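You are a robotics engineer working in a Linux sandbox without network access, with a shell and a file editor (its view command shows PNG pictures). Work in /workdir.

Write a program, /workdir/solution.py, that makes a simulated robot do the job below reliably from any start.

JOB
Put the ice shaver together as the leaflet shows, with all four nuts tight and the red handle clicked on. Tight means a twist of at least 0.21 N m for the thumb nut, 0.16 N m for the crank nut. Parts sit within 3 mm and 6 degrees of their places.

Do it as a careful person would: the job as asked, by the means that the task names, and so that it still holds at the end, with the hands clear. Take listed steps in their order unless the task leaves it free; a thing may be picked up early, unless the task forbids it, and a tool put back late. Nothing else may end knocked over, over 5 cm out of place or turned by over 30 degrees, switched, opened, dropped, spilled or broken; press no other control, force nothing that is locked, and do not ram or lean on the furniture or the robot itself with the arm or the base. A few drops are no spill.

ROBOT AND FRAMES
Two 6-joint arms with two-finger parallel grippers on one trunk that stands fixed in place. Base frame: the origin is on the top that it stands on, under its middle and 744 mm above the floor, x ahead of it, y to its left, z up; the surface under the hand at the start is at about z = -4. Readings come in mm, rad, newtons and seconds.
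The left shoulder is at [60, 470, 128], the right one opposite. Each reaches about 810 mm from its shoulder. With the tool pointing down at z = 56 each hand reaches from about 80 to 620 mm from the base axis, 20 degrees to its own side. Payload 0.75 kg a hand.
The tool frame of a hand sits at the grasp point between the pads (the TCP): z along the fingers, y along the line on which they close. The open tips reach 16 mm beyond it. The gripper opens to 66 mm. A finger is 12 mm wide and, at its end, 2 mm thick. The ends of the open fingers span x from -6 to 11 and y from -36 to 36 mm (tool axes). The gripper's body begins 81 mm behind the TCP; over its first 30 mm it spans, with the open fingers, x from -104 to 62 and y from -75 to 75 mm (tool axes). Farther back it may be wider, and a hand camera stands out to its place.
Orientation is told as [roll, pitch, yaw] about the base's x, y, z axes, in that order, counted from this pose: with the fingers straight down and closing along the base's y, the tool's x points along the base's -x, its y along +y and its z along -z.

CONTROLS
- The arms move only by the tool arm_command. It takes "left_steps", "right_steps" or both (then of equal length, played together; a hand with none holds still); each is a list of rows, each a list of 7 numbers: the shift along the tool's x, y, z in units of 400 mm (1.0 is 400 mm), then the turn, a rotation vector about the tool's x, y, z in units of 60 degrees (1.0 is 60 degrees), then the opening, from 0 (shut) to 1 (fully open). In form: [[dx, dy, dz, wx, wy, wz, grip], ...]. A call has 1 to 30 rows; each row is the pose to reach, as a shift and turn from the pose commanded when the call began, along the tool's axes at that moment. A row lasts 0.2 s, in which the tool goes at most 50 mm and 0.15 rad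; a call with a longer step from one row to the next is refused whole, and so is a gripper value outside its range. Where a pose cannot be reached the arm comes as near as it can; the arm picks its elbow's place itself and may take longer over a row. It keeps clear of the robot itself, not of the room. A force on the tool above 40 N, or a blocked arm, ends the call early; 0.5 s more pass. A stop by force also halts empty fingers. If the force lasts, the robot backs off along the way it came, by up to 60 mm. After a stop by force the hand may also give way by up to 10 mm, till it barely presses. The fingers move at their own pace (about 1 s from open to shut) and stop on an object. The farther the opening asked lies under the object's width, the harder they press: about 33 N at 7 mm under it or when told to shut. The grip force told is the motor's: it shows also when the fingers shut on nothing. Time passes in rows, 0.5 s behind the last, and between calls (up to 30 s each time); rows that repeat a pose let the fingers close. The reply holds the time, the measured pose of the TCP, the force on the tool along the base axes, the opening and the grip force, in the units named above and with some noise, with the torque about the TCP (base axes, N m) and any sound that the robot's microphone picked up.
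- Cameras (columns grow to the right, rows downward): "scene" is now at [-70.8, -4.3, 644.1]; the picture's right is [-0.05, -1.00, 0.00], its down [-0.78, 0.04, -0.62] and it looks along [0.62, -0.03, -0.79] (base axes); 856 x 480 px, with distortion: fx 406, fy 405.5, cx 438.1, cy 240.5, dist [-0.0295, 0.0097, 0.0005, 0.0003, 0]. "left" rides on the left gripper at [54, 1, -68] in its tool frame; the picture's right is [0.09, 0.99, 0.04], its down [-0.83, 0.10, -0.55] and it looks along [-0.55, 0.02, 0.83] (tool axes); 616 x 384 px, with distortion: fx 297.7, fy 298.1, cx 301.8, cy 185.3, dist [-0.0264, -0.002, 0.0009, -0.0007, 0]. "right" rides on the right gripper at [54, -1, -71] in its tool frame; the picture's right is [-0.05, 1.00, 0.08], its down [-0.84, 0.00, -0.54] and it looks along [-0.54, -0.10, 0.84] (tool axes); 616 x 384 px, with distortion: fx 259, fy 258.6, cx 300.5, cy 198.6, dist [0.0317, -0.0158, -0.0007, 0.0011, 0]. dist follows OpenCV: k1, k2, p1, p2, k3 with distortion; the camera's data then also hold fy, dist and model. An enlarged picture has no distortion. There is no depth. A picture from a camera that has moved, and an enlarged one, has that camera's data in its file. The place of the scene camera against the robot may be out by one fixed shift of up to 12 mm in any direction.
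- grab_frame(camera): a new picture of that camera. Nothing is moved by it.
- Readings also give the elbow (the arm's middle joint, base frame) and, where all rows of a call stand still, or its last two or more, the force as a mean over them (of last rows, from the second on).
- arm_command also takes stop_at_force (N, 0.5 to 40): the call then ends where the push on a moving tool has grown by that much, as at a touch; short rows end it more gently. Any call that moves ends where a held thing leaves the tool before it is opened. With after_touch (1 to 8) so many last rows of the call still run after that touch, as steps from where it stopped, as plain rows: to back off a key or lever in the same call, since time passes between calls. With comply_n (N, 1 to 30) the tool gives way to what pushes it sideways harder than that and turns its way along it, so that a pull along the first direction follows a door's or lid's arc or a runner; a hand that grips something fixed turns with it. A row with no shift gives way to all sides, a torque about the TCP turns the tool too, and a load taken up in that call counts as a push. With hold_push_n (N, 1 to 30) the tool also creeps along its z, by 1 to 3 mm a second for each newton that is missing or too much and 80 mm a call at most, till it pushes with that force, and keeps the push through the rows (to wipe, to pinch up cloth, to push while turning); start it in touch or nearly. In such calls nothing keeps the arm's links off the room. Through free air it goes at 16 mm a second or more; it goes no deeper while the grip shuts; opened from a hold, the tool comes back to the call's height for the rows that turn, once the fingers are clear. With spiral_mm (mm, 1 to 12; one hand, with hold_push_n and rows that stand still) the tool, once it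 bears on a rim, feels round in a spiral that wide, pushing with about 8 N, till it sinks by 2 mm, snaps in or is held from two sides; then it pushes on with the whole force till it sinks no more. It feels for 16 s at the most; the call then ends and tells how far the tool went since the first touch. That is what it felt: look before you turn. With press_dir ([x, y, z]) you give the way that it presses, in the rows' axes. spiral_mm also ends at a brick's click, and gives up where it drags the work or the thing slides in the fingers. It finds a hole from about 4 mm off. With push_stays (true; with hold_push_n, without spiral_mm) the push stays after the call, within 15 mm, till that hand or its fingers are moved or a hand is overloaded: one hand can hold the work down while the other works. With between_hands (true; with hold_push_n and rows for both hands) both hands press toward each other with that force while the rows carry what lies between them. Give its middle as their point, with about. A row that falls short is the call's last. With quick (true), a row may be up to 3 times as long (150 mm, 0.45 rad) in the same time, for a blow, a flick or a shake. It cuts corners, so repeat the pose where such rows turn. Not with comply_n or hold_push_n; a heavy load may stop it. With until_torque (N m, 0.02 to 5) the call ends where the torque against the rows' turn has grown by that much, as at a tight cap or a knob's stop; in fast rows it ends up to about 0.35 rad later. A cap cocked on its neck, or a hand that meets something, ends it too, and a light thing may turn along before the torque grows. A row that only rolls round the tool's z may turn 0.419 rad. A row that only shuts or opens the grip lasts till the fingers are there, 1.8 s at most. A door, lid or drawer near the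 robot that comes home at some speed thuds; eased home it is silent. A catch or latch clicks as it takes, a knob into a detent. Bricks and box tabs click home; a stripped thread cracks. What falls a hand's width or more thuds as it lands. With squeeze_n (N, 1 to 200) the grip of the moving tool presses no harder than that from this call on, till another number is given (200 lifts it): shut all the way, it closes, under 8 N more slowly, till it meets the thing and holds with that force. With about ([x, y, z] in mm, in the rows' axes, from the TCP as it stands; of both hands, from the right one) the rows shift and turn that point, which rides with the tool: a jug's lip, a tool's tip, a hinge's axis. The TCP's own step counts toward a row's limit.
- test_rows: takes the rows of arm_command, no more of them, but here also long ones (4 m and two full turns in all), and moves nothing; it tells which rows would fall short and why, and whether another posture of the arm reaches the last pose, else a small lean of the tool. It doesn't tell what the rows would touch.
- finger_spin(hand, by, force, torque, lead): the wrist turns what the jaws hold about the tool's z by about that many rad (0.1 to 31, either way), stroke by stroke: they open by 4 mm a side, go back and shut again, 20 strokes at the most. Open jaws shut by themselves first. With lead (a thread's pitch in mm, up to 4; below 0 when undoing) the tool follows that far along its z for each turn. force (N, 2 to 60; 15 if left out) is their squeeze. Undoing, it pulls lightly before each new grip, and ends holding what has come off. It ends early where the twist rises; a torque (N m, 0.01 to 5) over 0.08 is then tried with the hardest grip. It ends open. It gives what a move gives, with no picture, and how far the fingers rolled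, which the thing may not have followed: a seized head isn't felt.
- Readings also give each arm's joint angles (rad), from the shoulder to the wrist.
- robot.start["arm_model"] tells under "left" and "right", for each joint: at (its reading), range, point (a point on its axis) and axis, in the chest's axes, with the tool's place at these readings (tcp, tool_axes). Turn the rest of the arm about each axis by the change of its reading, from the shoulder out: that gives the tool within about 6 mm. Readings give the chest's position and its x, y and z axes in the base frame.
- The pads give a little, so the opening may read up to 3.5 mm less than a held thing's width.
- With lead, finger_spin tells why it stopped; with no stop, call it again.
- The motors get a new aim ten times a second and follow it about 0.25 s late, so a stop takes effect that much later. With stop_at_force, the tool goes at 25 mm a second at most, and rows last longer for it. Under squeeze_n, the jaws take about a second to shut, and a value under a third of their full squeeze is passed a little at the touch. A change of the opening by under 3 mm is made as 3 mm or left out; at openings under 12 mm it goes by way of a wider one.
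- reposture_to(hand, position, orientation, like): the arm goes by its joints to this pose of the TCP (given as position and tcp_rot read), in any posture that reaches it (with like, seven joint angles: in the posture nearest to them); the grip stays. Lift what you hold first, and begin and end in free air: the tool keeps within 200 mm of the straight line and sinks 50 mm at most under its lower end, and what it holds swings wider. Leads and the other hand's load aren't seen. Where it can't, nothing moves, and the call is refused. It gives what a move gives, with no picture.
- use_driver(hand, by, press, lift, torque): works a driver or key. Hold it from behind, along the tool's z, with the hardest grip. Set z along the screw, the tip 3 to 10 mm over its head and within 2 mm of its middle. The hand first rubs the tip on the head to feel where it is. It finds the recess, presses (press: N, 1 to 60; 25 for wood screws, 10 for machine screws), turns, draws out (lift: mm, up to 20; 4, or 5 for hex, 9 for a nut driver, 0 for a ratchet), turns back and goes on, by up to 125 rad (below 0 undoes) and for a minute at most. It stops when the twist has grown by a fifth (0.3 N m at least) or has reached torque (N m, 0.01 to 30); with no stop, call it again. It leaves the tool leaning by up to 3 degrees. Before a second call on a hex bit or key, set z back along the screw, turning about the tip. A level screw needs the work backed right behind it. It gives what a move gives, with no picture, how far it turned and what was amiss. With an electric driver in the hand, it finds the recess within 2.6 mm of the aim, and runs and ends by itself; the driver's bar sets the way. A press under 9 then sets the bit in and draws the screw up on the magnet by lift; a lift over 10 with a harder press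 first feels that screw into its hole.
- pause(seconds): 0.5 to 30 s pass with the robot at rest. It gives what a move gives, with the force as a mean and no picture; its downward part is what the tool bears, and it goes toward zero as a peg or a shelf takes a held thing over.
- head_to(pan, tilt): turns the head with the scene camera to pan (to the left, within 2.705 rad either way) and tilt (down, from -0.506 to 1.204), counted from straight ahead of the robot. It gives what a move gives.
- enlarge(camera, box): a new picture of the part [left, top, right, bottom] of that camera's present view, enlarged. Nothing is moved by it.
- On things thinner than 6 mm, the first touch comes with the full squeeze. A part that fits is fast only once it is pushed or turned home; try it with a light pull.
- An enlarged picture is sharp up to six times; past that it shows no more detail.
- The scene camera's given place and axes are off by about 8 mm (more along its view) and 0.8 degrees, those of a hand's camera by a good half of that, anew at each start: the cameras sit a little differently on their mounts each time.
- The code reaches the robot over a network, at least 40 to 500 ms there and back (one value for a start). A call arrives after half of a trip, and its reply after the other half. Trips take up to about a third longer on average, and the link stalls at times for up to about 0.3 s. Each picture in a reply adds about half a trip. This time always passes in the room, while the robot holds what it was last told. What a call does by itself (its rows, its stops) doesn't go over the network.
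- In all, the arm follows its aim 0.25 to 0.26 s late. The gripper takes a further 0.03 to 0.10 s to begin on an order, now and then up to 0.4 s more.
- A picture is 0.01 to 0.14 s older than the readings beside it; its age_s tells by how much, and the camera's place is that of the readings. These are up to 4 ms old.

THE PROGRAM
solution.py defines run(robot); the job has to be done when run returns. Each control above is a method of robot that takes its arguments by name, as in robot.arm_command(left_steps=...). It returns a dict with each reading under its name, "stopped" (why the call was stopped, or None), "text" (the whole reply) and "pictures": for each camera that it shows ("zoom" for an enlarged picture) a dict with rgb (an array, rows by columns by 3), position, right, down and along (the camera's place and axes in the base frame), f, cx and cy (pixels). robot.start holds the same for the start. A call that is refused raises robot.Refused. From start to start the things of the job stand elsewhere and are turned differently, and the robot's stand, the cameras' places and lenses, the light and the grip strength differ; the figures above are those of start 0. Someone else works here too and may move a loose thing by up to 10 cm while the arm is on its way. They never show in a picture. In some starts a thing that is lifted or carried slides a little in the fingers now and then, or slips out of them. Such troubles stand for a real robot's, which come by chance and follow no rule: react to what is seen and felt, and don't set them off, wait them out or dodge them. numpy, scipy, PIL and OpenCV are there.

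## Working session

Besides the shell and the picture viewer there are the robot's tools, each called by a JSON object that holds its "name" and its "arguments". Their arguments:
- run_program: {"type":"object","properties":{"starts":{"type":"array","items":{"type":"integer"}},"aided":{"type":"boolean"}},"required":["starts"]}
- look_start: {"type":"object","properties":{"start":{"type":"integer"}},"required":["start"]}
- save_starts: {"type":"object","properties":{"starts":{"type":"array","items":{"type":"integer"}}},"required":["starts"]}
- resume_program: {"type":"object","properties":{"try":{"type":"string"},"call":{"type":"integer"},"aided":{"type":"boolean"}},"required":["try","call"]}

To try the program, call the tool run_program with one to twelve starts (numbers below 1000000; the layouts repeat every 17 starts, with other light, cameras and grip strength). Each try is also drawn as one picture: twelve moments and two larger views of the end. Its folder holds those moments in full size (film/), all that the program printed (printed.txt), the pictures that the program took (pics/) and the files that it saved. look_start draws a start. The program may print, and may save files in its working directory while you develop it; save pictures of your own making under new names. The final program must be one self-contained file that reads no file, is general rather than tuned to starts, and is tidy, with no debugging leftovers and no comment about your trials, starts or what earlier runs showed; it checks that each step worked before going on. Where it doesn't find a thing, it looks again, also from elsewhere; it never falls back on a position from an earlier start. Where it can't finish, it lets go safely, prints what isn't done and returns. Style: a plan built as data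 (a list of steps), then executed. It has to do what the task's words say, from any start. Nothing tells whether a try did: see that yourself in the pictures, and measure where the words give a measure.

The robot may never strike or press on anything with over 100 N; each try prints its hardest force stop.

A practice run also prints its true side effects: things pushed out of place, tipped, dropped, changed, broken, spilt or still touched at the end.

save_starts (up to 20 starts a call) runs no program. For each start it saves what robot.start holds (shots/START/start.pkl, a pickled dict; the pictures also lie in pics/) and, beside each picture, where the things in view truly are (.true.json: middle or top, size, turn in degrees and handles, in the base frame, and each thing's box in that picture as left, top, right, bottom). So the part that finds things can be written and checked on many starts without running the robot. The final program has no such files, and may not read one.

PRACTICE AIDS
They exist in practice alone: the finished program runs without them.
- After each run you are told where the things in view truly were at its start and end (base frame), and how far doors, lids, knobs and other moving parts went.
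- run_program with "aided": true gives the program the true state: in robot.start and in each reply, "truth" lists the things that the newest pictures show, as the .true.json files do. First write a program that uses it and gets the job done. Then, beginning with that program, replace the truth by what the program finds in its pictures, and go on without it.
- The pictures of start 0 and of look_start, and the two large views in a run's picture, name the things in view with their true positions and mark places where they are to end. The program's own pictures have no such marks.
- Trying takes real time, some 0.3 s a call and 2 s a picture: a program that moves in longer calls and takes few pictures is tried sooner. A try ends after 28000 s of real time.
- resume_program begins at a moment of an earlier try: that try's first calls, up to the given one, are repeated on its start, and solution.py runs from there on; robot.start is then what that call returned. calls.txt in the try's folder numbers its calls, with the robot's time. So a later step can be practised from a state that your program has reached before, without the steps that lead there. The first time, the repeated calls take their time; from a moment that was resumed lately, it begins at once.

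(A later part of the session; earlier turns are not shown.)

```bash
cd /workdir; cat src/50_bench*
```

```text
# ---------------------------------------------------------------- the bench

def is_coloured(rgb, name):
    hsv = cv2.cvtColor(rgb.reshape(1, -1, 3) / 255, cv2.COLOR_RGB2HSV).reshape(rgb.shape)
    hue, saturation, value = np.moveaxis(hsv, -1, 0)
    return {
        None: value >= 0,
        "teal": (abs(hue - 170) < 45) & (saturation > 0.25),
        "yellow": (abs(hue - 54) < 32) & (saturation > 0.3),
        "red": (abs(wrap(hue, 360)) < 25) & (saturation > 0.45),
        "pale": (saturation < 0.38) & (value > 0.3),
        "black": (saturation < 0.45) & (value < 0.42),
    }[name]


class Part(Body):
    fallen = False

    def __init__(self, kind, T, size):
        super().__init__(SHAPES[kind], T, size)
        self.kind, self.looks, self.fallen = kind, LOOKS[kind], lean_of(T) > 0.5

    @property
    def hold(self):
        return (WAISTS if self.fallen else HOLDS)[self.kind]

    @property
    def waist(self):
        return UP * self.hold.height * self.size

    @property
    def lying(self):
        return self.fallen and lean_of(self.T) < 3

    @property
    def period(self):
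        """The turn about the upright after which the part looks the same (degrees), or 0 if it is round."""
        return 360 if self.lying else self.looks.period

    def patch(self):
        """Points at which the part shows its colour."""
        radius, height = self.looks.patch
        return self.middle + circle(12) * 5 if self.fallen else self.to_world(circle(12) * radius + UP * height)

    def looks_right(self, views, shifts=(0, 0, 0)):
        """Whether the views show the part's colour where it is, or would be after each shift."""
        patch = self.patch()
        return is_coloured(best_view(views, patch.mean(0)).colour(patch + np.expand_dims(shifts, -2)), self.looks.colour)

    def overhang(self, R):
        """How far the part reaches below its foot when it is turned like this."""
        return max(-(self.shape.points() @ R[2, :3]).min() * self.size, 0)

    def overlaps(self, other):
        return (norm(self.p - other.p) < 15 or self.gap(other.to_world(other.shape.corners)) < -1.5
                or other.gap(self.to_world(self.shape.corners)) < -1.5)

    def sliding(self, spread, lift=0.05):
        """This part as a loose frame that stays on its face."""
        root = np.kron(np.eye(2), self.T[:3, :3].T) * [spread, spread, lift, 1e-4, 1e-4, spread / 50 if self.period else 1e-4]
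        return Loose(self, root @ root.T)


class Bench:
    """What is known of the table and of the parts on it, in the frame of the levelled scene camera."""

    GAZE = {"pan": -0.17, "tilt": 0.94}
    AREA = np.array([(40, -620), (600, 460)])
    PLAIN = 0.4

    def __init__(self, robot):
        self.robot = robot
        self.head = Camera(robot, "scene", camera_pose(robot.start["pictures"]["scene"]))
        self.size, self.table = 1.0, -4.0
        self.base, self.parts, self.trays, self.first_views = None, [], [], []

    def search(self, kind, views, area, size, hiders=(), lean=0):
        """Places in an area at which the views show a part of this kind, at this lean: (score, part), best first."""
        R = turn((0, np.radians(lean), 0))
        probe = Part(kind, pose(R=R), size)
        grid, height = 4.0 if probe.period else 2.5, self.ground(probe, True)
        yaws = np.radians(np.arange(0, probe.period or 1, 6.0))
        counts = np.ceil((area[1] - area[0]) / 80)
        cell = (area[1] - area[0]) / counts
        peaks = []
        for index in np.ndindex(*counts.astype(int)):
            probe.T = pose((*(area[0] + cell * np.add(index, 0.5)), height), R)
            peaks += scan(views, probe, cell / 2, grid, yaws)
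        found = []
        for _, T in sorted(peaks, key=lambda peak: -peak[0])[:40]:
            part, ray = Part(kind, T, size), T[:3, 3] - views[0].camera.p
            part.T[:3, 3] += ray * (self.ground(part, not self.trays or self.on_tray(part.p)) - part.p[2]) / ray[2]
            view = best_view(views, part.middle)
            fit([(view, [part], [part, *hiders])], [part.sliding(4, 1 if self.trays else 4)], (5, 3, 2))
            found.append((likeness(view, part, hiders) * (1.0 if part.looks_right(views) else 0.4), part))
        return sorted(found, key=lambda item: -item[0])

    def rescale(self, factor):
        """Grows the whole scene about the camera, which leaves its pictures as they are."""
        eye = self.head.p
        self.size *= factor
        self.table = eye[2] + factor * (self.table - eye[2])
        for body in self.parts + self.trays:
            body.T[:3, 3] = eye + factor * (body.p - eye)
            body.size = self.size

    def level(self, views, told):
        """Fits the camera's lean and the parts' size, given that the parts stand on a level table."""
        for part in self.parts:
            ray = part.p - self.head.p
            part.T[:3, 3] += ray * (self.table + part.looks.level * self.size - part.p[2]) / ray[2]
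        loose = [Loose(self.head, [25] * 3 + [0.015] * 3, told)] + [part.sliding(20, 0.3) for part in self.parts]
        fit([(view, self.parts, self.parts) for view in views], loose, (5, 3, 2, 1.5))
        shift = told[:3, 3] - self.head.p
        for frame in [self.head] + self.parts:
            frame.T[:3, 3] += shift
        table, self.table = self.table, self.table + shift[2]
        self.rescale((table - told[2, 3]) / (self.table - told[2, 3]))

    def gather(self, kinds, views, hiders=()):
        """Adds the missing parts of these kinds, the plainest first.

        After the survey, fallen parts count too, unless the survey's own pictures showed much the same there.
        """
        found, hiders = [], [*self.parts, *hiders]
        for kind in filter(self.missing, kinds):
            found += self.search(kind, views, self.AREA, self.size, hiders)
            for lean in WAISTS[kind].rests if self.trays and kind in WAISTS else ():
                found += [(0.92 * score, part) for score, part in self.search(kind, views, self.AREA, self.size, hiders, lean)
                          if likeness(best_view(self.first_views, part.middle), part, hiders) < 0.75 * score]
        for score, part in sorted(found, key=lambda item: -item[0]):
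            if score > self.PLAIN and self.missing(part.kind) and not any(part.overlaps(other) for other in self.parts):
                self.parts.append(part)
                note(score < 0.5 or hiders, "found", part.kind, score, part.p, round(lean_of(part.T) * 57.3), {round(lean_of(p.T) * 57.3): round(s, 2) for s, p in sorted(found, key=lambda item: item[0]) if p.kind == part.kind and norm(p.middle - part.middle) < 50})

    def missing(self, kind):
        return LOOKS[kind].count - sum(part.kind == kind for part in self.parts)

    def fitted(self, kind):
        return next(part for part in self.shaver() if part.kind == kind)

    def shaver(self):
        return [part for part in self.parts if self.base in part.chain()]

    def loose(self, kind=None):
        return [part for part in self.parts if part.parent is None and part is not self.base and kind in (None, part.kind)]

    def tiles(self):
        return [self.head.close(np.array([x, y, 0.0]), (260, 146)) for x in (140, 290, 460) for y in (230, -70, -370)]

    def survey(self):
        self.robot.head_to(**self.GAZE)
        self.head.wide()
        told = camera_pose(self.head.picture)
        self.head.T, self.base, self.parts, self.trays = told.copy(), None, [], []
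        views = self.first_views = self.tiles()
        middle = np.array([(200, -240), (480, 80)])
        found = [item for size in (0.95, 1.0, 1.06) for item in self.search("base", views, middle, size)]
        if not found:
            raise Trouble("the base is not seen")
        _, base = max(found, key=lambda item: item[0])
        base.T = upright(base.p, wrap(yaw_of(base.T) + np.pi / 2, 2 * np.pi / 3) - np.pi / 2)
        self.base, self.parts, self.size = base, [base], base.size
        self.level(views, told)
        for kinds in (["deck", "head", "disc", "chamber"], list(LOOKS), list(LOOKS)):
            self.gather(kinds, views)
            self.level(views, told)
        for name, side in (("left tray", 1), ("right tray", -1)):
            places = np.array([part.p for part in self.parts if side * (part.p[1] - base.p[1]) > 0])
            if len(places) < 4:
                raise Trouble(f"the parts on the {name} are not seen")
            middle = (places.min(0) + places.max(0)) / 2
            self.trays.append(Body(SHAPES[name], upright((*middle[:2], self.table)), self.size))
        self.find_trays([])

    def find_trays(self, hiders):
        view = self.head.wide()
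        for tray in self.trays:
            sights, start, tries = [(view, [tray], [tray, *self.parts, *hiders])], tray.T, []
            for move in [np.eye(4)] + likeliest(sights, start, [span(60, 4), span(60, 4), 0, 0, 0, span(0.4, 0.025)], 4):
                tray.T = move @ start
                fit(sights, [Loose(tray, [5, 5, 0.05, 1e-4, 1e-4, 0.05])], (3, 2, 1.2))
                tries.append((likeness(view, tray, self.parts + hiders), tray.T))
            tray.T = max(tries, key=lambda item: item[0])[1]
            note(max(t[0] for t in tries) < 0.45, "tray", np.array([t[0] for t in tries]), step_between(start, tray.T) * DEG)

    def on_tray(self, points):
        inside = [(np.abs(tray.to_own(points)) < tray.shape.corners.max(0))[..., :2].all(-1) for tray in self.trays]
        return np.any(inside, 0)

    def ground(self, part, on_tray):
        """The height of a part's foot when it rests on a tray or on the bare table."""
        if part.fallen:
            return self.table + TRAY * part.size * on_tray + part.overhang(part.T)
        return self.table + part.looks.level * part.size * on_tray

    def height_over(self, points):
        """How far the lowest of the points is over the table or a tray."""
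        return (points[:, 2] - self.table - TRAY * self.size * self.on_tray(points)).min()

    def find_shaver(self, views, hiders):
        """Finds the base again, with all that is on it."""
        base, tries = self.base, []
        start, area = base.T, base.p[:2] + [[-140], [140]]
        for place in [base.p] + [part.p for _, part in self.search("base", views, area, self.size, hiders)[:2]]:
            base.T = upright((*place[:2], start[2, 3]), yaw_of(start))
            sights = [(best_view(views, base.middle), self.shaver(), self.shaver() + hiders)]
            move, = likeliest(sights, base.T, [span(6, 2), span(6, 2), 0, 0, 0, span(1.05, 0.035)])
            base.T = move @ base.T
            tries.append((quality(fit(sights, [base.sliding(5)], (5, 3, 2, 1.5))), base.T))
        base.T = max(tries, key=lambda item: item[0])[1]
        note(norm(step_between(start, base.T) * DEG) > 2, "shaver", [round(t[0], 2) for t in tries], step_between(start, base.T) * DEG)

    def review(self, hiders):
        """Looks the table over again, and finds whatever is no longer where it was."""
        views = self.tiles()
        self.find_shaver(views, hiders)
        self.find_trays(hiders)
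        for part in self.loose():
            view, start = best_view(views, part.middle), part.T
            fit([(view, [part], self.parts + hiders)], [part.sliding(3)])
            if likeness(view, part, self.parts + hiders) < self.PLAIN:
                note(True, "gone", part.kind, likeness(view, part, self.parts + hiders), start[:3, 3])
                self.parts.remove(part)
        self.gather(list(LOOKS), views, hiders)

    def is_bare(self, spot):
        """Whether the table is free of anything around a spot."""
        view = self.head.close(spot, (140, 80))
        pixels = view.project(np.vstack([spot + circle(24) * radius for radius in (8, 16, 24, 32)]))
        if not view.inside(pixels).all():
            return False
        colours = view.smooth[tuple(pixels.astype(int).T[::-1])]
        return bool(np.percentile(norm(unit(colours) - unit(np.median(view.smooth, (0, 1)))), 97) < 0.08)
```

```bash
cd /workdir; cat src/60_cell* src/80_plan*
```

```text
# ---------------------------------------------------------------- two hands at the bench

def tool_pose(tip, yaw, tilt):
    """The tool with its fingertips at tip, facing along yaw and pointing outward by tilt."""
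    R = turn(UP * yaw) @ turn((0, -tilt, 0)) @ DOWN
    return pose(tip - R @ FINGERTIP, R)


def facing(T):
    """The yaw of a tool pose."""
    return np.arctan2(-T[0, 1], T[1, 1])


def raised(T, height):
    return pose(UP * height) @ T


class Cell:
    """Moves the hands about the bench, and keeps track of them and of the parts with all three cameras."""

    SEEN = 0.33

    def __init__(self, robot):
        self.bench = Bench(robot)
        self.right, self.left = self.hands = [Hand(robot, side, self.bench.head) for side in ("right", "left")]
        self.post = Body(Shape().solid(55, -20, 75).solid(30, 0, 600, 0, (-15, 0)), np.eye(4))
        self.watcher = None

    def other(self, hand):
        return self.left if hand is self.right else self.right

    def sights(self, views, bodies=None):
        bodies = self.bench.parts if bodies is None else bodies
        everything = self.bench.parts + self.left.bodies + self.right.bodies
        lenses = {hand.camera: hand.bodies[2:] for hand in self.hands}
        return [(view, bodies, [body for body in everything if body not in lenses.get(view.camera, ())])
                for view in views]

    def seen(self, views, part, blur=0.7):
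        """How well each view bears a part out."""
        return np.array([likeness(view, part, hiders, blur) for view, _, hiders in self.sights(views)])

    # room to move

    def clearance(self, hand, points, T, ignore=()):
        """How near the arm and the given points of the tool come to anything else when the tool is at T."""
        spine = hand.linkage.spine(hand.linkage.joints(T))
        P, girth = np.vstack([carry(T, points), spine]), np.repeat([0, LINK + 10], [len(points), len(spine)])
        least = 60.0
        for body in self.bench.parts + self.bench.trays + self.other(hand).bodies + [self.post]:
            if body not in ignore and body.parent is not hand:
                near = norm(P - body.middle) - girth < body.shape.ball[1] * body.size + least
                if near.any():
                    least = min(least, (body.size * body.shape.distance(body.to_own(P[near])) - girth[near]).min())
        return least

    def within_reach(self, hand, T):
        """The pose, pointed less toward the shoulder and then shifted toward or away from it, as the arm needs."""
        inward = unit((hand.linkage.shoulder - T[:3, 3]) * (1, 1, 0))
        while T[:3, 2] @ inward > 0.08 and not hand.reaches(T):
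            T = pose(T[:3, 3], turn(0.04 * np.cross(UP, inward)) @ T[:3, :3])
        poses = (pose(inward * shift) @ T for shift in sorted(range(-120, 200, 5), key=abs))
        return next(filter(hand.reaches, poses), T)

    def lift(self, hand, height, pace=13.0):
        """Takes the hand straight up, drawing it in only where the arm's reach ends."""
        stages = np.linspace(0, height, int(abs(height) / 25) + 2)[1:]
        poses = [hand.T] + [self.within_reach(hand, raised(hand.T, stage)) for stage in stages]
        hand.go([q for start, end in zip(poses, poses[1:]) for q in hand.straight(end, pace, start)])

    def travel(self, hand, goal):
        """Takes the hand up, across and down to a pose, no higher than is needed to pass everything."""
        points = gripper_points(max(hand.width, hand.opening))
        if hand.held:
            points = np.vstack([points, carry(hand.held.T, hand.held.shape.points() * hand.held.size)])
        routes = []
        for height in max(hand.p[2], goal[2, 3]) + np.arange(0, 260, 20):
            up, over = (self.within_reach(hand, raised(T, height - T[2, 3])) for T in (hand.T, goal))
            ends = hand.joints_for(up), hand.joints_for(over)
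            poses = [self.within_reach(hand, hand.predict(q, hand.errors))
                     for q in np.linspace(*ends, 2 * len(hand.swing(*ends)) + 1)]
            room = hand.linkage.allows(ends[1]) and min(
                min(self.clearance(hand, points, T), self.bench.height_over(carry(T, points))) for T in poses)
            routes.append((room, up, [hand.joints_for(T) for T in poses[2::2]]))
            if room > 18 or height > 340:
                break
        room, up, across = max(routes, key=lambda route: route[0])
        if room < 5:
            note(True, "way", [round(r[0]) for r in routes], hand.q, hand.joints_for(goal), routes[0][2][-1], routes[-1][2][-1])
            raise Trouble(f"the {hand.side} hand has no free way")
        if norm(up[:3, 3] - hand.p) > 3:
            self.lift(hand, up[2, 3] - hand.p[2], 26)
        hand.take_aim()
        hand.go(across)
        if norm(goal[:3, 3] - hand.p) > 6:
            hand.glide(goal, 18)

    def park(self, hand):
        if self.watcher is hand:
            self.watcher = None
        goal = pose(hand.linkage.shoulder * (1, 0.95, 1) + (240, 0, 140), DOWN)
        if norm(goal[:3, 3] - hand.p) > 30:
            self.travel(hand, goal)

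    def watch(self, hand):
        """Puts an idle hand where its camera sees the shaver from the side."""
        if self.watcher is hand:
            return
        base = self.bench.base.p
        way = base - hand.linkage.shoulder
        for aside, tilt in product(np.arange(0, 1.3, 0.15), (0.75, 0.55)):
            yaw = np.arctan2(way[1], way[0]) - aside * np.sign(way[1])
            goal = tool_pose(carry(upright(base, yaw), (-360 * tilt, 0, 185)), yaw, tilt)
            if hand.linkage.allows(hand.joints_for(raised(goal, 60))) and self.clearance(hand, gripper_points(OPEN), goal) > 35:
                self.travel(hand, goal)
                hand.grip(OPEN)
                self.watcher = hand
                self.localise(hand)
                return

    def make_way(self, hand):
        """Clears the shaver for this hand to work on, with the other one watching."""
        if self.watcher is hand:
            self.park(hand)
        self.watch(self.other(hand))

    # learning the robot's errors

    def find_camera(self, hand):
        """Finds where the hand's camera truly sits, from how it sees the fingers."""
        sights = []
        for opening in (12, 38, OPEN):
            hand.grip(opening)
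            sights.append((hand.view(), [Body(finger.shape, finger.T, parent=hand) for finger in hand.fingers], []))
        tries = []
        for move in likeliest(sights, hand.T, [span(9, 1.0), span(9, 1.0), span(9, 1.5), 0, 0, 0], 3):
            hand.camera.T = inverse(move @ hand.T) @ hand.T @ hand.mount
            traces = fit(sights, [Loose(hand.camera, [5] * 3 + [0.008] * 3, hand.mount)], (5, 3, 2, 1.5))
            tries.append((quality(traces), hand.camera.T))
        hand.camera.T = max(tries, key=lambda item: item[0])[1]
        note(False, "camera", hand.side, [round(t[0], 2) for t in tries], step_between(hand.mount, hand.camera.T))

    def localise(self, hand):
        """Finds the hand's true pose from the parts that its camera sees. Tells whether that worked."""
        sights = self.sights([hand.view()], self.bench.shaver() + self.bench.loose())
        belief, tries = hand.belief(), []
        doubt = 3.2 * np.sqrt(np.diag(np.linalg.inv(belief.weight))[3:].max()) + 0.025
        ranges = [0, 0, 0, span(doubt, 0.011), span(doubt, 0.011), span(doubt / 2, 0.03)]
        for move in likeliest(sights, hand.camera.world(), ranges, 3 if doubt > 0.07 else 1):
            hand.T = inverse(move) @ belief.mean
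            traces = fit(sights, [belief], (7, 5, 3, 2, 1.2))
            tries.append((quality(traces), hand.T, belief.covariance))
        score, hand.T, belief.covariance = max(tries, key=lambda item: item[0])
        note(score < 0.5, "localise", hand.side, round(doubt, 3), score, step_between(belief.mean, hand.T) * DEG)
        if score < 0.42:
            hand.T = belief.mean
            return False
        hand.learn(belief)
        return True

    def tour(self, hand):
        """Takes the hand's camera to one view of its side of the table after another. Tells if each showed the parts."""
        shoulder, base = hand.linkage.shoulder, self.bench.base
        tray = min(self.bench.trays, key=lambda tray: norm(tray.p - shoulder))
        for target, back, height, aside, tilt in ((tray, 60, 200, -0.5, 0), (tray, 30, 160, 0.6, 0), (tray, 130, 160, -0.2, 0.2),
                                                  (base, 170, 200, 0, 0.35), (base, 150, 170, -0.6, 0.1)):
            way = (target.p - shoulder) * (1, 1, 0)
            yaw = np.arctan2(way[1], way[0]) - aside * np.sign(shoulder[1])
            tip = carry(upright(target.p, yaw), (-min(back, norm(way) - 230 * (1 + tilt)), 0, height))
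            goal = self.within_reach(hand, tool_pose(tip, yaw, tilt))
            if self.clearance(hand, gripper_points(OPEN), goal) > 20:
                self.travel(hand, goal)
                yield self.localise(hand)

    def calibrate(self, hand):
        """Learns the arm's errors by looking at the parts from several poses."""
        looks = sum(self.tour(hand))
        if looks < 5:
            looks += sum(self.tour(hand))
        self.park(hand)
        if looks < 3:
            raise Trouble(f"the {hand.side} camera does not show the parts")

    def get_bearings(self):
        """Finds the parts and the robot's own errors; the arms' travel then gives the scene its true scale."""
        for hand in self.hands:
            self.park(hand)
            self.find_camera(hand)
        self.bench.survey()
        for hand in self.hands:
            self.calibrate(hand)
        stretch = 1 + np.average([hand.errors[Hand.SCALE] for hand in self.hands],
                                 weights=[1 / hand.covariance[Hand.SCALE, Hand.SCALE] for hand in self.hands])
        self.bench.rescale(1 / stretch)
        for hand in self.hands:
            hand.errors[Hand.SCALE] = (1 + hand.errors[Hand.SCALE]) / stretch - 1
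            hand.T = hand.predict(hand.q, hand.errors)
        note(True, "size", self.bench.size * 100, "table", self.bench.table, "parts", len(self.bench.parts))

    # seeing

    def at_shaver(self, point):
        return bool(norm((point - self.bench.base.p)[:2]) < 100 * self.bench.size)

    def look_for(self, kind):
        """Searches the table with the hands' cameras for a part that the scene camera does not show."""
        for hand in self.hands:
            self.park(self.other(hand))
            self.watcher = None
            hand.grip(OPEN)
            for _ in self.tour(hand):
                self.bench.gather([kind], [hand.view()], hand.fingers)
                if self.bench.loose(kind):
                    return
        raise Trouble(f"no {kind} is in sight")

    def pictures(self, hand, focus):
        views = [hand.view(), self.bench.head.close(focus - UP * 10, (150, 85))]
        if self.watcher and self.at_shaver(focus):
            views.append(self.watcher.view(focus - UP * 20, (140, 90)))
        return views

    def adjust(self, views, part, frame, spread, ranges=None, others=()):
        """Fits the hands that took the views, the shaver, and a frame that carries a part.

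        With ranges, the frame is first searched for that far about its believed pose.
        Returns how well each view then bears the part out.
        """
        hands = [hand for hand in self.hands if any(view.camera is hand.camera for view in views)]
        beliefs = [hand.belief() for hand in hands]
        loose = beliefs + [self.bench.base.sliding(1.0)] * self.at_shaver(part.p) + list(others)
        fit(self.sights(views, [other for other in self.bench.parts if other is not part]), loose, (7, 4, 2))
        if ranges:
            sights, start, world, tries = self.sights(views, [part]), frame.T, frame.world(), []
            for move in [np.eye(4)] + likeliest(sights, world, ranges, 3):
                frame.T = start @ inverse(world) @ move @ world
                guess = Loose(frame, spread)
                fit(sights, [guess], (5, 3, 2))
                tries.append(((self.seen(views, part).clip(0) ** 2).sum() * (1.0 if tries else 1.06), guess.mean, frame.T))
            _, mean, frame.T = max(tries, key=lambda item: item[0])
            note(norm(step_between(start, frame.T) * DEG) > 3, "search", part.kind, np.array([t[0] for t in tries]), step_between(start, frame.T) * DEG)
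        else:
            mean = frame.T
        loose.append(Loose(frame, spread, mean))
        traces = fit(self.sights(views), loose, (4, 2, 1.2))
        shown(views, traces, loose)
        for hand, belief in zip(hands, beliefs):
            hand.learn(belief)
        self.expect_near(views[1], part)
        return self.seen(views, part)

    def expect_near(self, view, part):
        """Makes sure that what is believed to stand about a part is still there."""
        (_, _, hiders), = self.sights([view])
        for group in [self.bench.shaver()] + [[other] for other in self.bench.loose() if other is not part]:
            found = [view.edges(body, hiders, 3.0) for body in group]
            scores = np.concatenate([view.agreement(pixels, normals, 1.2) for _, pixels, normals, _ in found])
            if len(scores) > 120 * len(group) and view.inside(view.project(group[-1].middle)) and scores.mean() < 0.17:
                raise Trouble(f"the {group[0].kind} is not where it was")

    def look_at(self, hand, part, search=False):
        """Measures a part against the hand that is about to take it."""
        lean = 0.04 if part.lying else 1e-4
        spread = [2, 2, 1.5, lean, lean, 0.04 if part.looks.period else 1e-4]
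        ranges = search and [span(12, 1.5), span(12, 1.5), span(9, 3), 0, 0, 0]
        seen = self.adjust(self.pictures(hand, part.middle), part, part, spread, ranges)
        note(seen[0] < 0.42, "seen", part.kind, seen)
        if seen[0] < self.SEEN:
            raise Trouble(f"the {part.kind} is not where it was")

# ---------------------------------------------------------------- the plan

# A part sits at a height over its support. On its way down it passes gates: (what guides it, height over the seat).
# It comes to rest that far over the seat, or higher by its play, and may get a finishing move before it is let go.
Place = namedtuple("Place", "kind at support height gates rest play finish yaw", defaults=(0, 2, None, 0.0))
Step = namedtuple("Step", "name action arguments")

AXIS = (0.0, 0.0)
LEGS = [Place("leg", at, "base", 15, (("base", 102),)) for at in RODS]
THUMB_NUTS = [Place("thumb nut", at, "deck", 8, (("base", 14),), 6.5, 5, Fitter.start_thread) for at in RODS]
CUP = Place("cup", AXIS, "base", 16.3, (("base", 4),))
DECK = Place("deck", AXIS, "base", 95, (("base", 22),))
DISC = Place("disc", AXIS, "deck", 8, (("deck", 18),))
CHAMBER = Place("chamber", AXIS, "disc", 3, (("deck", 15),))
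PUSHER = Place("pusher", AXIS, "disc", 8.6, (("chamber", 56), ("chamber", 48)))
HEAD = Place("head", AXIS, "chamber", 55.2, (("pusher", 64), ("chamber", 7)))
BUSH = Place("bush", AXIS, "head", 9, (("pusher", 55), ("pusher", 26), ("head", 13)), 10)
CRANK = Place("crank", AXIS, "pusher", 84, (("pusher", 29), ("pusher", 18)), yaw=np.radians(-120))
HANDLE = Place("handle", PIN, "crank", 10, (("crank", 18),), 1)
CRANK_NUT = Place("crank nut", AXIS, "pusher", 104.4, (("pusher", 9),), 5.5, 3)

# The twists to be felt lie over the 0.21 and 0.16 N m that are asked, by the noise of the reading and,
# for the crank nut, by what its collar loses on the crank.
THUMB_TWIST = 0.31
CRANK_TWIST = 0.45
TRIES = 8

PLAN = [
    Step("find the parts", Fitter.get_bearings, ()),
    Step("put the cup into the base", Fitter.mount, (CUP,)),
    *[Step(f"put leg {n} over its rod", Fitter.mount, (leg,)) for n, leg in enumerate(LEGS, 1)],
    Step("put the deck onto the legs", Fitter.mount, (DECK,)),
    *[step for n, nut in enumerate(THUMB_NUTS, 1) for step in (
        Step(f"put thumb nut {n} onto its rod", Fitter.mount, (nut,)),
        Step(f"tighten thumb nut {n}", Fitter.screw, (nut, THUMB_TWIST)))],
    Step("put the grating disc into the deck", Fitter.mount, (DISC,)),
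    Step("put the chamber onto the disc", Fitter.mount, (CHAMBER,)),
    Step("put the pusher into the chamber", Fitter.mount, (PUSHER,)),
    Step("put the head onto the chamber", Fitter.mount, (HEAD,)),
    Step("put the bush into the head", Fitter.mount, (BUSH,)),
    Step("press the bush home", Fitter.press_home, (BUSH, 23, 20)),
    Step("put the crank onto the shaft", Fitter.mount, (CRANK,)),
    Step("put the crank nut onto the shaft", Fitter.mount, (CRANK_NUT,)),
    Step("put the handle onto the crank", Fitter.mount, (HANDLE,)),
    Step("click the handle on", Fitter.click_handle, ()),
    Step("tighten the crank nut", Fitter.screw_crank_nut, (CRANK_NUT, CRANK_TWIST, CRANK)),
    Step("take the hands clear and look the shaver over", Fitter.stand_back, ()),
]


def attempt(fitter, step):
    """Carries out a step, looking again after each setback. Tells whether it got done."""
    for setbacks in range(TRIES):
        try:
            if setbacks:
                fitter.recover(afresh=setbacks % 2 == 0)
            step.action(fitter, *step.arguments)
            keep(fitter, step.name)
            return True
        except Trouble as trouble:
            print(f"{step.name}: {trouble}")
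            note(True, "TROUBLE", step.name, trouble, [f.name for f in traceback.extract_tb(trouble.__traceback__)][1:], keep(fitter, "trouble"))
    return False


def run(robot):
    fitter, steps = Fitter(robot), list(PLAN)
    while steps and attempt(fitter, steps[0]):
        steps.pop(0)
    if steps:
        attempt(fitter, Step("let go safely", Fitter.recover, (True,)))
        print("Not done:", "; ".join(step.name for step in steps))
    else:
        print("The ice shaver is put together.")
```

```bash
cd /workdir; sed -n 1,345p src/70_fitter*
```

```text
# ---------------------------------------------------------------- handling

# Where room is short the fingers open less, go less deep, and at last may graze a neighbour.
Care = namedtuple("Care", "margin shallow room")
CARES = (Care(6, 0, 1.5), Care(3.5, 0, 1.5), Care(3.5, 3.5, 1), Care(2.5, 2, -3))

Grasp = namedtuple("Grasp", "hand tilt side pick_yaw put_yaw care goal", defaults=(CARES[0], None))
Stroke = namedtuple("Stroke", "tilt first last")
Pinch = namedtuple("Pinch", "q force")
YAWS = np.radians(np.arange(-180, 180, 15))


def heading(part):
    """Where the top of a lying part points."""
    return np.arctan2(part.T[1, 2], part.T[0, 2])


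def holding_pose(part, at, yaw, tilt, side=1):
    """The tool pose, facing along yaw, that holds a part whose foot is at a point."""
    if part.fallen:
        yaw += part.lying * wrap(heading(part) - yaw, np.pi)
        return tool_pose(at + part.T[:3, :3] @ part.waist, yaw, tilt) @ pose(UP * 5)
    tip = part.waist + (6.5 * np.tan(tilt), side * part.hold.offset * part.size, 4 * np.sin(tilt))
    return tool_pose(carry(upright(at, yaw), tip), yaw, tilt)


def carrying_pose(part, goal, yaw):
    """The tool pose, facing about along yaw, at which the held part is at goal."""
    T = goal @ inverse(part.T)
    twist = wrap(facing(T) - yaw)
    if part.looks.period:
        twist -= wrap(twist, np.radians(part.looks.period))
    return twisted(T, carry(goal, part.waist), twist)


def opening_for(part, margin):
    return min(part.hold.width * part.size + 2 * margin, OPEN)


def cheapest(options):
    cost, grasp = min(options, key=lambda option: option[0], default=(np.inf, None))
    note(False, "choose", cost, grasp and (grasp.hand.side, np.degrees([grasp.tilt, grasp.pick_yaw, grasp.put_yaw]), grasp.care))
    return grasp if np.isfinite(cost) else None


class Fitter(Cell):
    """Takes parts and fits them to the shaver."""

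    LEAD = 1.25 / (2 * np.pi)

    def __init__(self, robot):
        super().__init__(robot)
        self.mounted, self.grasp, self.shunned = {}, None, []
        self.pinch, self.snaps = None, 0

    def seat(self, place, gate=None):
        """Where a part belongs, lined up with what it has to pass at a gate."""
        height = self.bench.fitted(place.support).to_world((*place.at, place.height))[2]
        kind, above = gate or (place.gates[-1][0], 0)
        guide = self.bench.fitted(kind)
        x, y, _ = guide.to_world((*place.at, (height - guide.p[2]) / guide.size + above))
        return upright((x, y, height), yaw_of(self.bench.base.T) + place.yaw)

    def holds(self, hand, part):
        width = part.hold.width * part.size
        return hand.opening == 0 and max(width - 4.5, 0.7) < hand.width < width + 3.5

    def look_in_hand(self, hand, guide=None):
        """Measures how the held part lies in the fingers, and the shaver against it."""
        part, others = hand.held, []
        if not self.holds(hand, part):
            raise Trouble(f"the {part.kind} has left the hand")
        if guide and guide is not self.bench.base:
            lean = 0.008 if guide.kind in LEANING else 1e-4
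            others.append(Loose(guide, [0.4, 0.4, 0.2, lean, lean, 0.01 if guide.looks.period else 1e-4]))
        views = self.pictures(hand, part.p)
        pinch = Frame(pose(FINGERTIP), hand)
        rock = span(0.1, 0.025) if part.hold.offset else 0
        swivel = span(0.15, 0.025) if part.looks.period else 0
        ranges = [span(3, 1.5), 0, np.arange(-3, 8, 1.5), rock, span(0.3, 0.03), swivel]
        lean = 0.008 if "nut" in part.kind else 0.03
        spread = [1.2, 0.5, 1.2, lean, lean, 0.03 if part.looks.period else 0.003]
        part.attach(pinch)
        try:
            seen = self.adjust(views, part, pinch, spread, ranges, others)
        finally:
            part.attach(hand)
        note(seen.max() < 0.42, "held", part.kind, seen)
        if seen.max() < self.SEEN:
            raise Trouble(f"the {part.kind} is not seen in the hand")

    # choosing a grasp

    def stance(self, hand, part, T, rise, care=None):
        """How awkward it is to come down by rise to the tool pose T, to let a part go or to take it with some care.

        It is infinite where it cannot be done.
        """
        low, high = hand.joints_for(T), hand.joints_for(raised(T, rise))
        if not (hand.linkage.allows(low) and hand.linkage.allows(high)) or high[2] < 0.42 or abs(low[5]) > 2.7:
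            return np.inf
        points = gripper_points(*(opening_for(part, margin) for margin in ((care.margin, 1) if care else (4,))))
        room = min(self.clearance(hand, points, raised(T, height), [part] + self.other(hand).bodies)
                   for height in (0, rise / 2, rise))
        spare = min(room - (care or CARES[0]).room, self.bench.height_over(carry(T, PALM_POINTS)) - 5)
        if spare < 0 or self.post.gap(carry(hand.linkage.forward(low), points)) < 0:
            return np.inf
        folded = low[2] > 2.42
        return 12 / (spare + 1.5) + 8 * max(0.8 - high[2], 0) + (4 if folded else 0.3) * abs(low[5]) + abs(low[3])

    def taking(self, hand, part, at, yaws, tilt, side, care):
        """How awkward it is to take a part at a point, facing along each yaw; ways that have failed count as worse."""
        shunned = sum(6 * np.cos(yaws - yaw) ** 4 for where, yaw in self.shunned if norm(where - at) < 15)
        poses = [raised(holding_pose(part, at, yaw, tilt, side), care.shallow) for yaw in yaws]
        return 0.7 * np.array([self.stance(hand, part, T, 24, care) for T in poses]) + shunned

    def choose(self, hand, part, start, goal, rise, care):
        """The least awkward grasp with which this hand can take a standing part at start and put it at goal, or None."""
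        period = np.radians(part.looks.period)
        askew = yaw_of(start) - yaw_of(goal) if period else 0.0
        options = []
        for tilt, side in product(np.radians(np.arange(0, part.hold.tilt + 1, 10)), (1, -1) if part.hold.offset else (1,)):
            pick = self.taking(hand, part, start[:3, 3], YAWS + askew, tilt, side, care)
            if np.isfinite(pick).any():
                put = [self.stance(hand, part, holding_pose(part, goal[:3, 3], yaw, tilt, side), rise) for yaw in YAWS]
                cost = pick[:, None] + put + 3 * tilt
                if period:
                    cost[np.abs(wrap(YAWS[:, None] - YAWS, period)) > 0.01] = np.inf
                i, j = np.unravel_index(cost.argmin(), cost.shape)
                options.append((cost[i, j], Grasp(hand, tilt, side, YAWS[i] + askew, YAWS[j], care, goal)))
        return cheapest(options)

    def choose_turn(self, part, spots, lean, care):
        """The least awkward grasp with which a fallen part can be turned to this lean and put on a spot, or None."""
        angle, options = max(lean_of(part.T) - lean, 0), []
        for hand, sense, tilt in product(self.hands, (1, -1), np.radians(span(50, 5))):
            yaws = np.array([heading(part) + np.pi * (sense < 0)]) if part.lying else YAWS
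            pick = self.taking(hand, part, part.p, yaws, tilt, 1, care)
            if np.isfinite(pick).any():
                pick_yaw = yaws[pick.argmin()]
                held = inverse(raised(holding_pose(part, part.p, pick_yaw, tilt), care.shallow)) @ part.T
                points = carry(held, part.shape.corners * part.size)
                R = (tool_pose(UP, 0, tilt + sense * angle) @ held)[:3, :3]
                foot = UP * part.overhang(R) - R @ part.waist * (1, 1, 0)
                for spot, yaw in product(spots, YAWS[::2]):
                    goal = upright(spot, yaw) @ pose(foot, R)
                    put = self.stance(hand, part, goal @ inverse(held), 35)
                    if np.isfinite(put) and self.clearance(hand, points, goal @ inverse(held), [part]) > 12:
                        options.append((pick.min() + put + abs(tilt), Grasp(hand, tilt, 1, pick_yaw, yaw, care, goal)))
        return cheapest(options)

    # taking and putting down

    def pick(self, part, grasp):
        hand, hold = grasp.hand, part.hold

        def goal(height):
            return raised(holding_pose(part, part.p, grasp.pick_yaw, grasp.tilt, grasp.side), height + grasp.care.shallow)

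        if self.watcher is hand:
            self.watcher = None
        if not self.watcher or self.clearance(hand, PALM_POINTS, goal(100), self.bench.parts + [self.post]) < 55:
            self.park(self.other(hand))
        hand.grip(opening_for(part, grasp.care.margin))
        self.travel(hand, self.within_reach(hand, goal(55)))
        self.look_at(hand, part, search=True)
        self.shunned.append((part.p, grasp.pick_yaw))
        hand.glide(goal(21))
        self.look_at(hand, part)
        hand.line_to(goal(0), 6)
        note(hand.above(goal(0)) > 2, "at grasp", part.kind, hand.above(goal(0)), step_between(goal(0), hand.T) * DEG)
        if hand.above(goal(0)) > 2:
            hand.dip(goal(0), FINGERTIP)
        if hand.above(goal(0)) > 2.5:
            raise Trouble(f"the fingers met something beside the {part.kind}")
        hand.trim(goal(0), FINGERTIP, 1.2)
        hand.grip(0)
        note(False, "gripped", hand.width, hold.width * part.size, hand.reply[hand.side + "_grip_force"])
        if not self.holds(hand, part):
            raise Trouble(f"the fingers missed the {part.kind}")
        part.attach(hand)
        part.T[1, 3] = -grasp.side * hold.offset * part.size
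        hand.held, self.grasp = part, grasp
        self.shunned.pop()
        self.lift(hand, 30)
        self.look_in_hand(hand)

    def release(self, hand, parent=None):
        part, hand.held = hand.held, None
        part.attach(parent)
        self.back_off(hand, part)

    def back_off(self, hand, part):
        hand.ease()
        hand.grip(opening_for(part, 4))
        self.lift(hand, max(part.to_world(part.shape.corners)[:, 2]) + 25 - carry(hand.T, FINGERTIP)[2])

    def spots(self, ys=(0, -40, 40, -80, 80)):
        """Bare places on the table between the arms, the roomiest first."""
        bodies = self.bench.parts + self.bench.trays + [self.post]
        spots = [np.array([x, y, self.bench.table]) for x, y in product((125, 145, 165), ys)]
        rooms = [min(body.gap([spot + UP * 10]) for body in bodies) for spot in spots]
        for room, spot in sorted(zip(rooms, spots), key=lambda item: abs(item[1][1]) - item[0]):
            if room > 40 and self.bench.is_bare(spot):
                yield spot

    def set_down(self, hand, goal, yaw):
        """Puts the held part on the table."""
        part = hand.held
        self.travel(hand, raised(carrying_pose(part, goal, yaw), 35))
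        self.look_in_hand(hand)
        hand.glide(raised(carrying_pose(part, goal, yaw), 7))
        for _ in range(3):
            if hand.above(carrying_pose(part, goal, yaw)) > 1:
                hand.dip(raised(carrying_pose(part, goal, yaw), -2), part.T[:3, 3])
        note(abs(part.p[2] - goal[2, 3]) > 1.5, "set down", part.p - goal[:3, 3], lean_of(part.world()) * 57.3, tr(hand.robot, part.kind))
        self.release(hand)
        if part.fallen:
            self.bench.parts.remove(part)
            self.recover(afresh=False)
        else:
            part.T = upright((*part.p[:2], goal[2, 3]), yaw_of(part.T))

    def stand_up(self, part):
        """Turns a fallen part as far toward upright as one grasp allows, or at least brings it into the open."""
        self.clear_hands()
        spots = [spot for y in (0, -90, 90, -180, 180) for spot in islice(self.spots([y]), 1)]
        leans = [lean for lean in np.radians(part.hold.drops) if -0.15 < lean_of(part.T) - lean < 2]
        for care, lean in product(CARES, leans):
            grasp = self.choose_turn(part, spots, lean, care)
            if grasp:
                note(True, "stand up", part.kind, lean_of(part.T) * 57.3, lean * 57.3, grasp.goal[:3, 3])
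                self.pick(part, grasp)
                return self.set_down(grasp.hand, grasp.goal, grasp.put_yaw)
        raise Trouble(f"the fallen {part.kind} is out of reach")

    def standing(self, kind):
        """The loose parts of a kind that stand upright; where there is none, one is looked for and stood up."""
        for _ in range(5):
            if not self.bench.loose(kind):
                self.look_for(kind)
            parts = [part for part in self.bench.loose(kind) if not part.fallen]
            if parts:
                return sorted(parts, key=lambda part: norm(part.p))
            self.stand_up(self.bench.loose(kind)[0])
        raise Trouble(f"the {kind} does not stand up")

    def fetch(self, place):
        """Takes a part for this place with a hand that can fit it, passing it across the table if need be."""
        parts = self.standing(place.kind)
        seat, rise = raised(self.seat(place), place.rest + 3), self.headroom(place) - place.rest - 3
        for care, part in product(CARES, [part for part in parts if self.at_shaver(part.p)] or parts):
            for hand in self.hands:
                grasp = self.choose(hand, part, part.T, seat, rise, care)
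                if grasp:
                    return self.pick(part, grasp)
            for spot in self.spots():
                for giver, yaw in product(self.hands[::-1], (0, 1.5, -1.5) if part.looks.period else (0,)):
                    between = upright(spot, yaw_of(part.T) + yaw)
                    first = self.choose(giver, part, part.T, between, 35, care)
                    second = first and self.choose(self.other(giver), part, between, seat, rise, CARES[0])
                    if second:
                        self.park(second.hand)
                        self.pick(part, first)
                        self.set_down(giver, between, first.put_yaw)
                        return self.pick(part, second)
        raise Trouble(f"the {place.kind} is out of reach")

    # fitting

    def headroom(self, place):
        """How far over its seat a part is brought first."""
        return place.gates[0][1] * self.bench.size + 25

    def work_down(self, hand, goal, within=2.0):
        """Lowers the held part a short way, wiggling it if it catches. Tells how far it stays over the goal."""
        point = hand.held.T[:3, 3]
        hand.dip(goal, point)
        for depth in (2.5, 4.5):
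            if hand.above(goal, point) > within:
                note(True, "caught", hand.held.kind, hand.above(goal, point), carry(hand.T, point) - carry(goal, point), hand.force)
                hand.wiggle(goal, point, depth)
                hand.dip(goal, point)
        return hand.above(goal, point)

    def insert(self, place):
        """Brings the held part down to its seat, lining it up before each narrow place."""
        hand = self.grasp.hand
        part, size = hand.held, self.bench.size

        def goal(gate, height):
            return raised(carrying_pose(part, self.seat(place, gate), self.grasp.put_yaw), height)

        def slide(gate, height):
            """Goes down in stages, so that a jam shows before it is forced."""
            now = hand.above(goal(gate, 0))
            for stage in np.linspace(now, height, int(abs(now - height) / 20) + 2)[1:]:
                hand.line_to(goal(gate, stage), 7)
                if hand.above(goal(gate, stage)) > 5 and self.work_down(hand, goal(gate, stage), 3) > 3.5:
                    raise Trouble(f"the {part.kind} jams")

        def enter(gate):
            for _ in range(4):
                slide(gate, gate[1] * size + 7)
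                for _ in range(3):
                    hand.trim(goal(gate, 0), part.T[:3, 3])
                    self.look_in_hand(hand, self.bench.fitted(gate[0]))
                    miss = part.p - self.seat(place, gate)[:3, 3]
                    note(False, "over the gate", gate, miss, lean_of(part.world()) * 57.3)
                    askew = norm(turn_vector(inverse(hand.T) @ goal(gate, 0))) > 0.04
                    if askew or miss[2] < gate[1] * size + 1:
                        hand.line_to(goal(gate, gate[1] * size + 7), 7)
                    elif norm(miss[:2]) < 0.7:
                        break
                if self.work_down(hand, goal(gate, max(gate[1] - 7, place.rest) * size)) < place.play + 0.5:
                    return
            raise Trouble(f"the {part.kind} does not go in")

        over = self.within_reach(hand, goal(place.gates[0], self.headroom(place)))
        top = max(other.to_world(other.shape.corners)[:, 2].max() for other in self.bench.shaver())
        clear = max(top + 15 - carry(over, part.T[:3, 3])[2], 0)
        self.travel(hand, self.within_reach(hand, raised(over, clear)))
        self.watch(self.other(hand))
        self.look_in_hand(hand)
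        hand.line_to(self.within_reach(hand, goal(place.gates[0], self.headroom(place) - 4)))
        for gate in place.gates:
            enter(gate)
        rest = place.rest * size
        if hand.above(goal(None, rest)) > 12:
            slide(None, rest + 6)
            hand.trim(goal(None, 0), part.T[:3, 3], 0.8)
        for _ in range(3):
            self.work_down(hand, goal(None, rest - 1), place.play + 1)
            self.look_in_hand(hand)
            miss = part.p - self.seat(place)[:3, 3]
            note(abs(miss[2] - rest) > 1.2, "down", part.kind, miss, lean_of(part.world()) * 57.3)
            if miss[2] < rest + place.play:
                return
        raise Trouble(f"the {part.kind} does not go home")

    def inspect(self, hand, place, part):
        """Measures a part on the shaver, and tells how far it is over its seat."""
        spread = [1, 1, 1.5, 0.03, 0.03, 0.03 if part.looks.period else 1e-4]
        if "nut" in part.kind:
            spread = [0.4, 0.4, 1.5, 1e-4, 1e-4, 1e-4]
```

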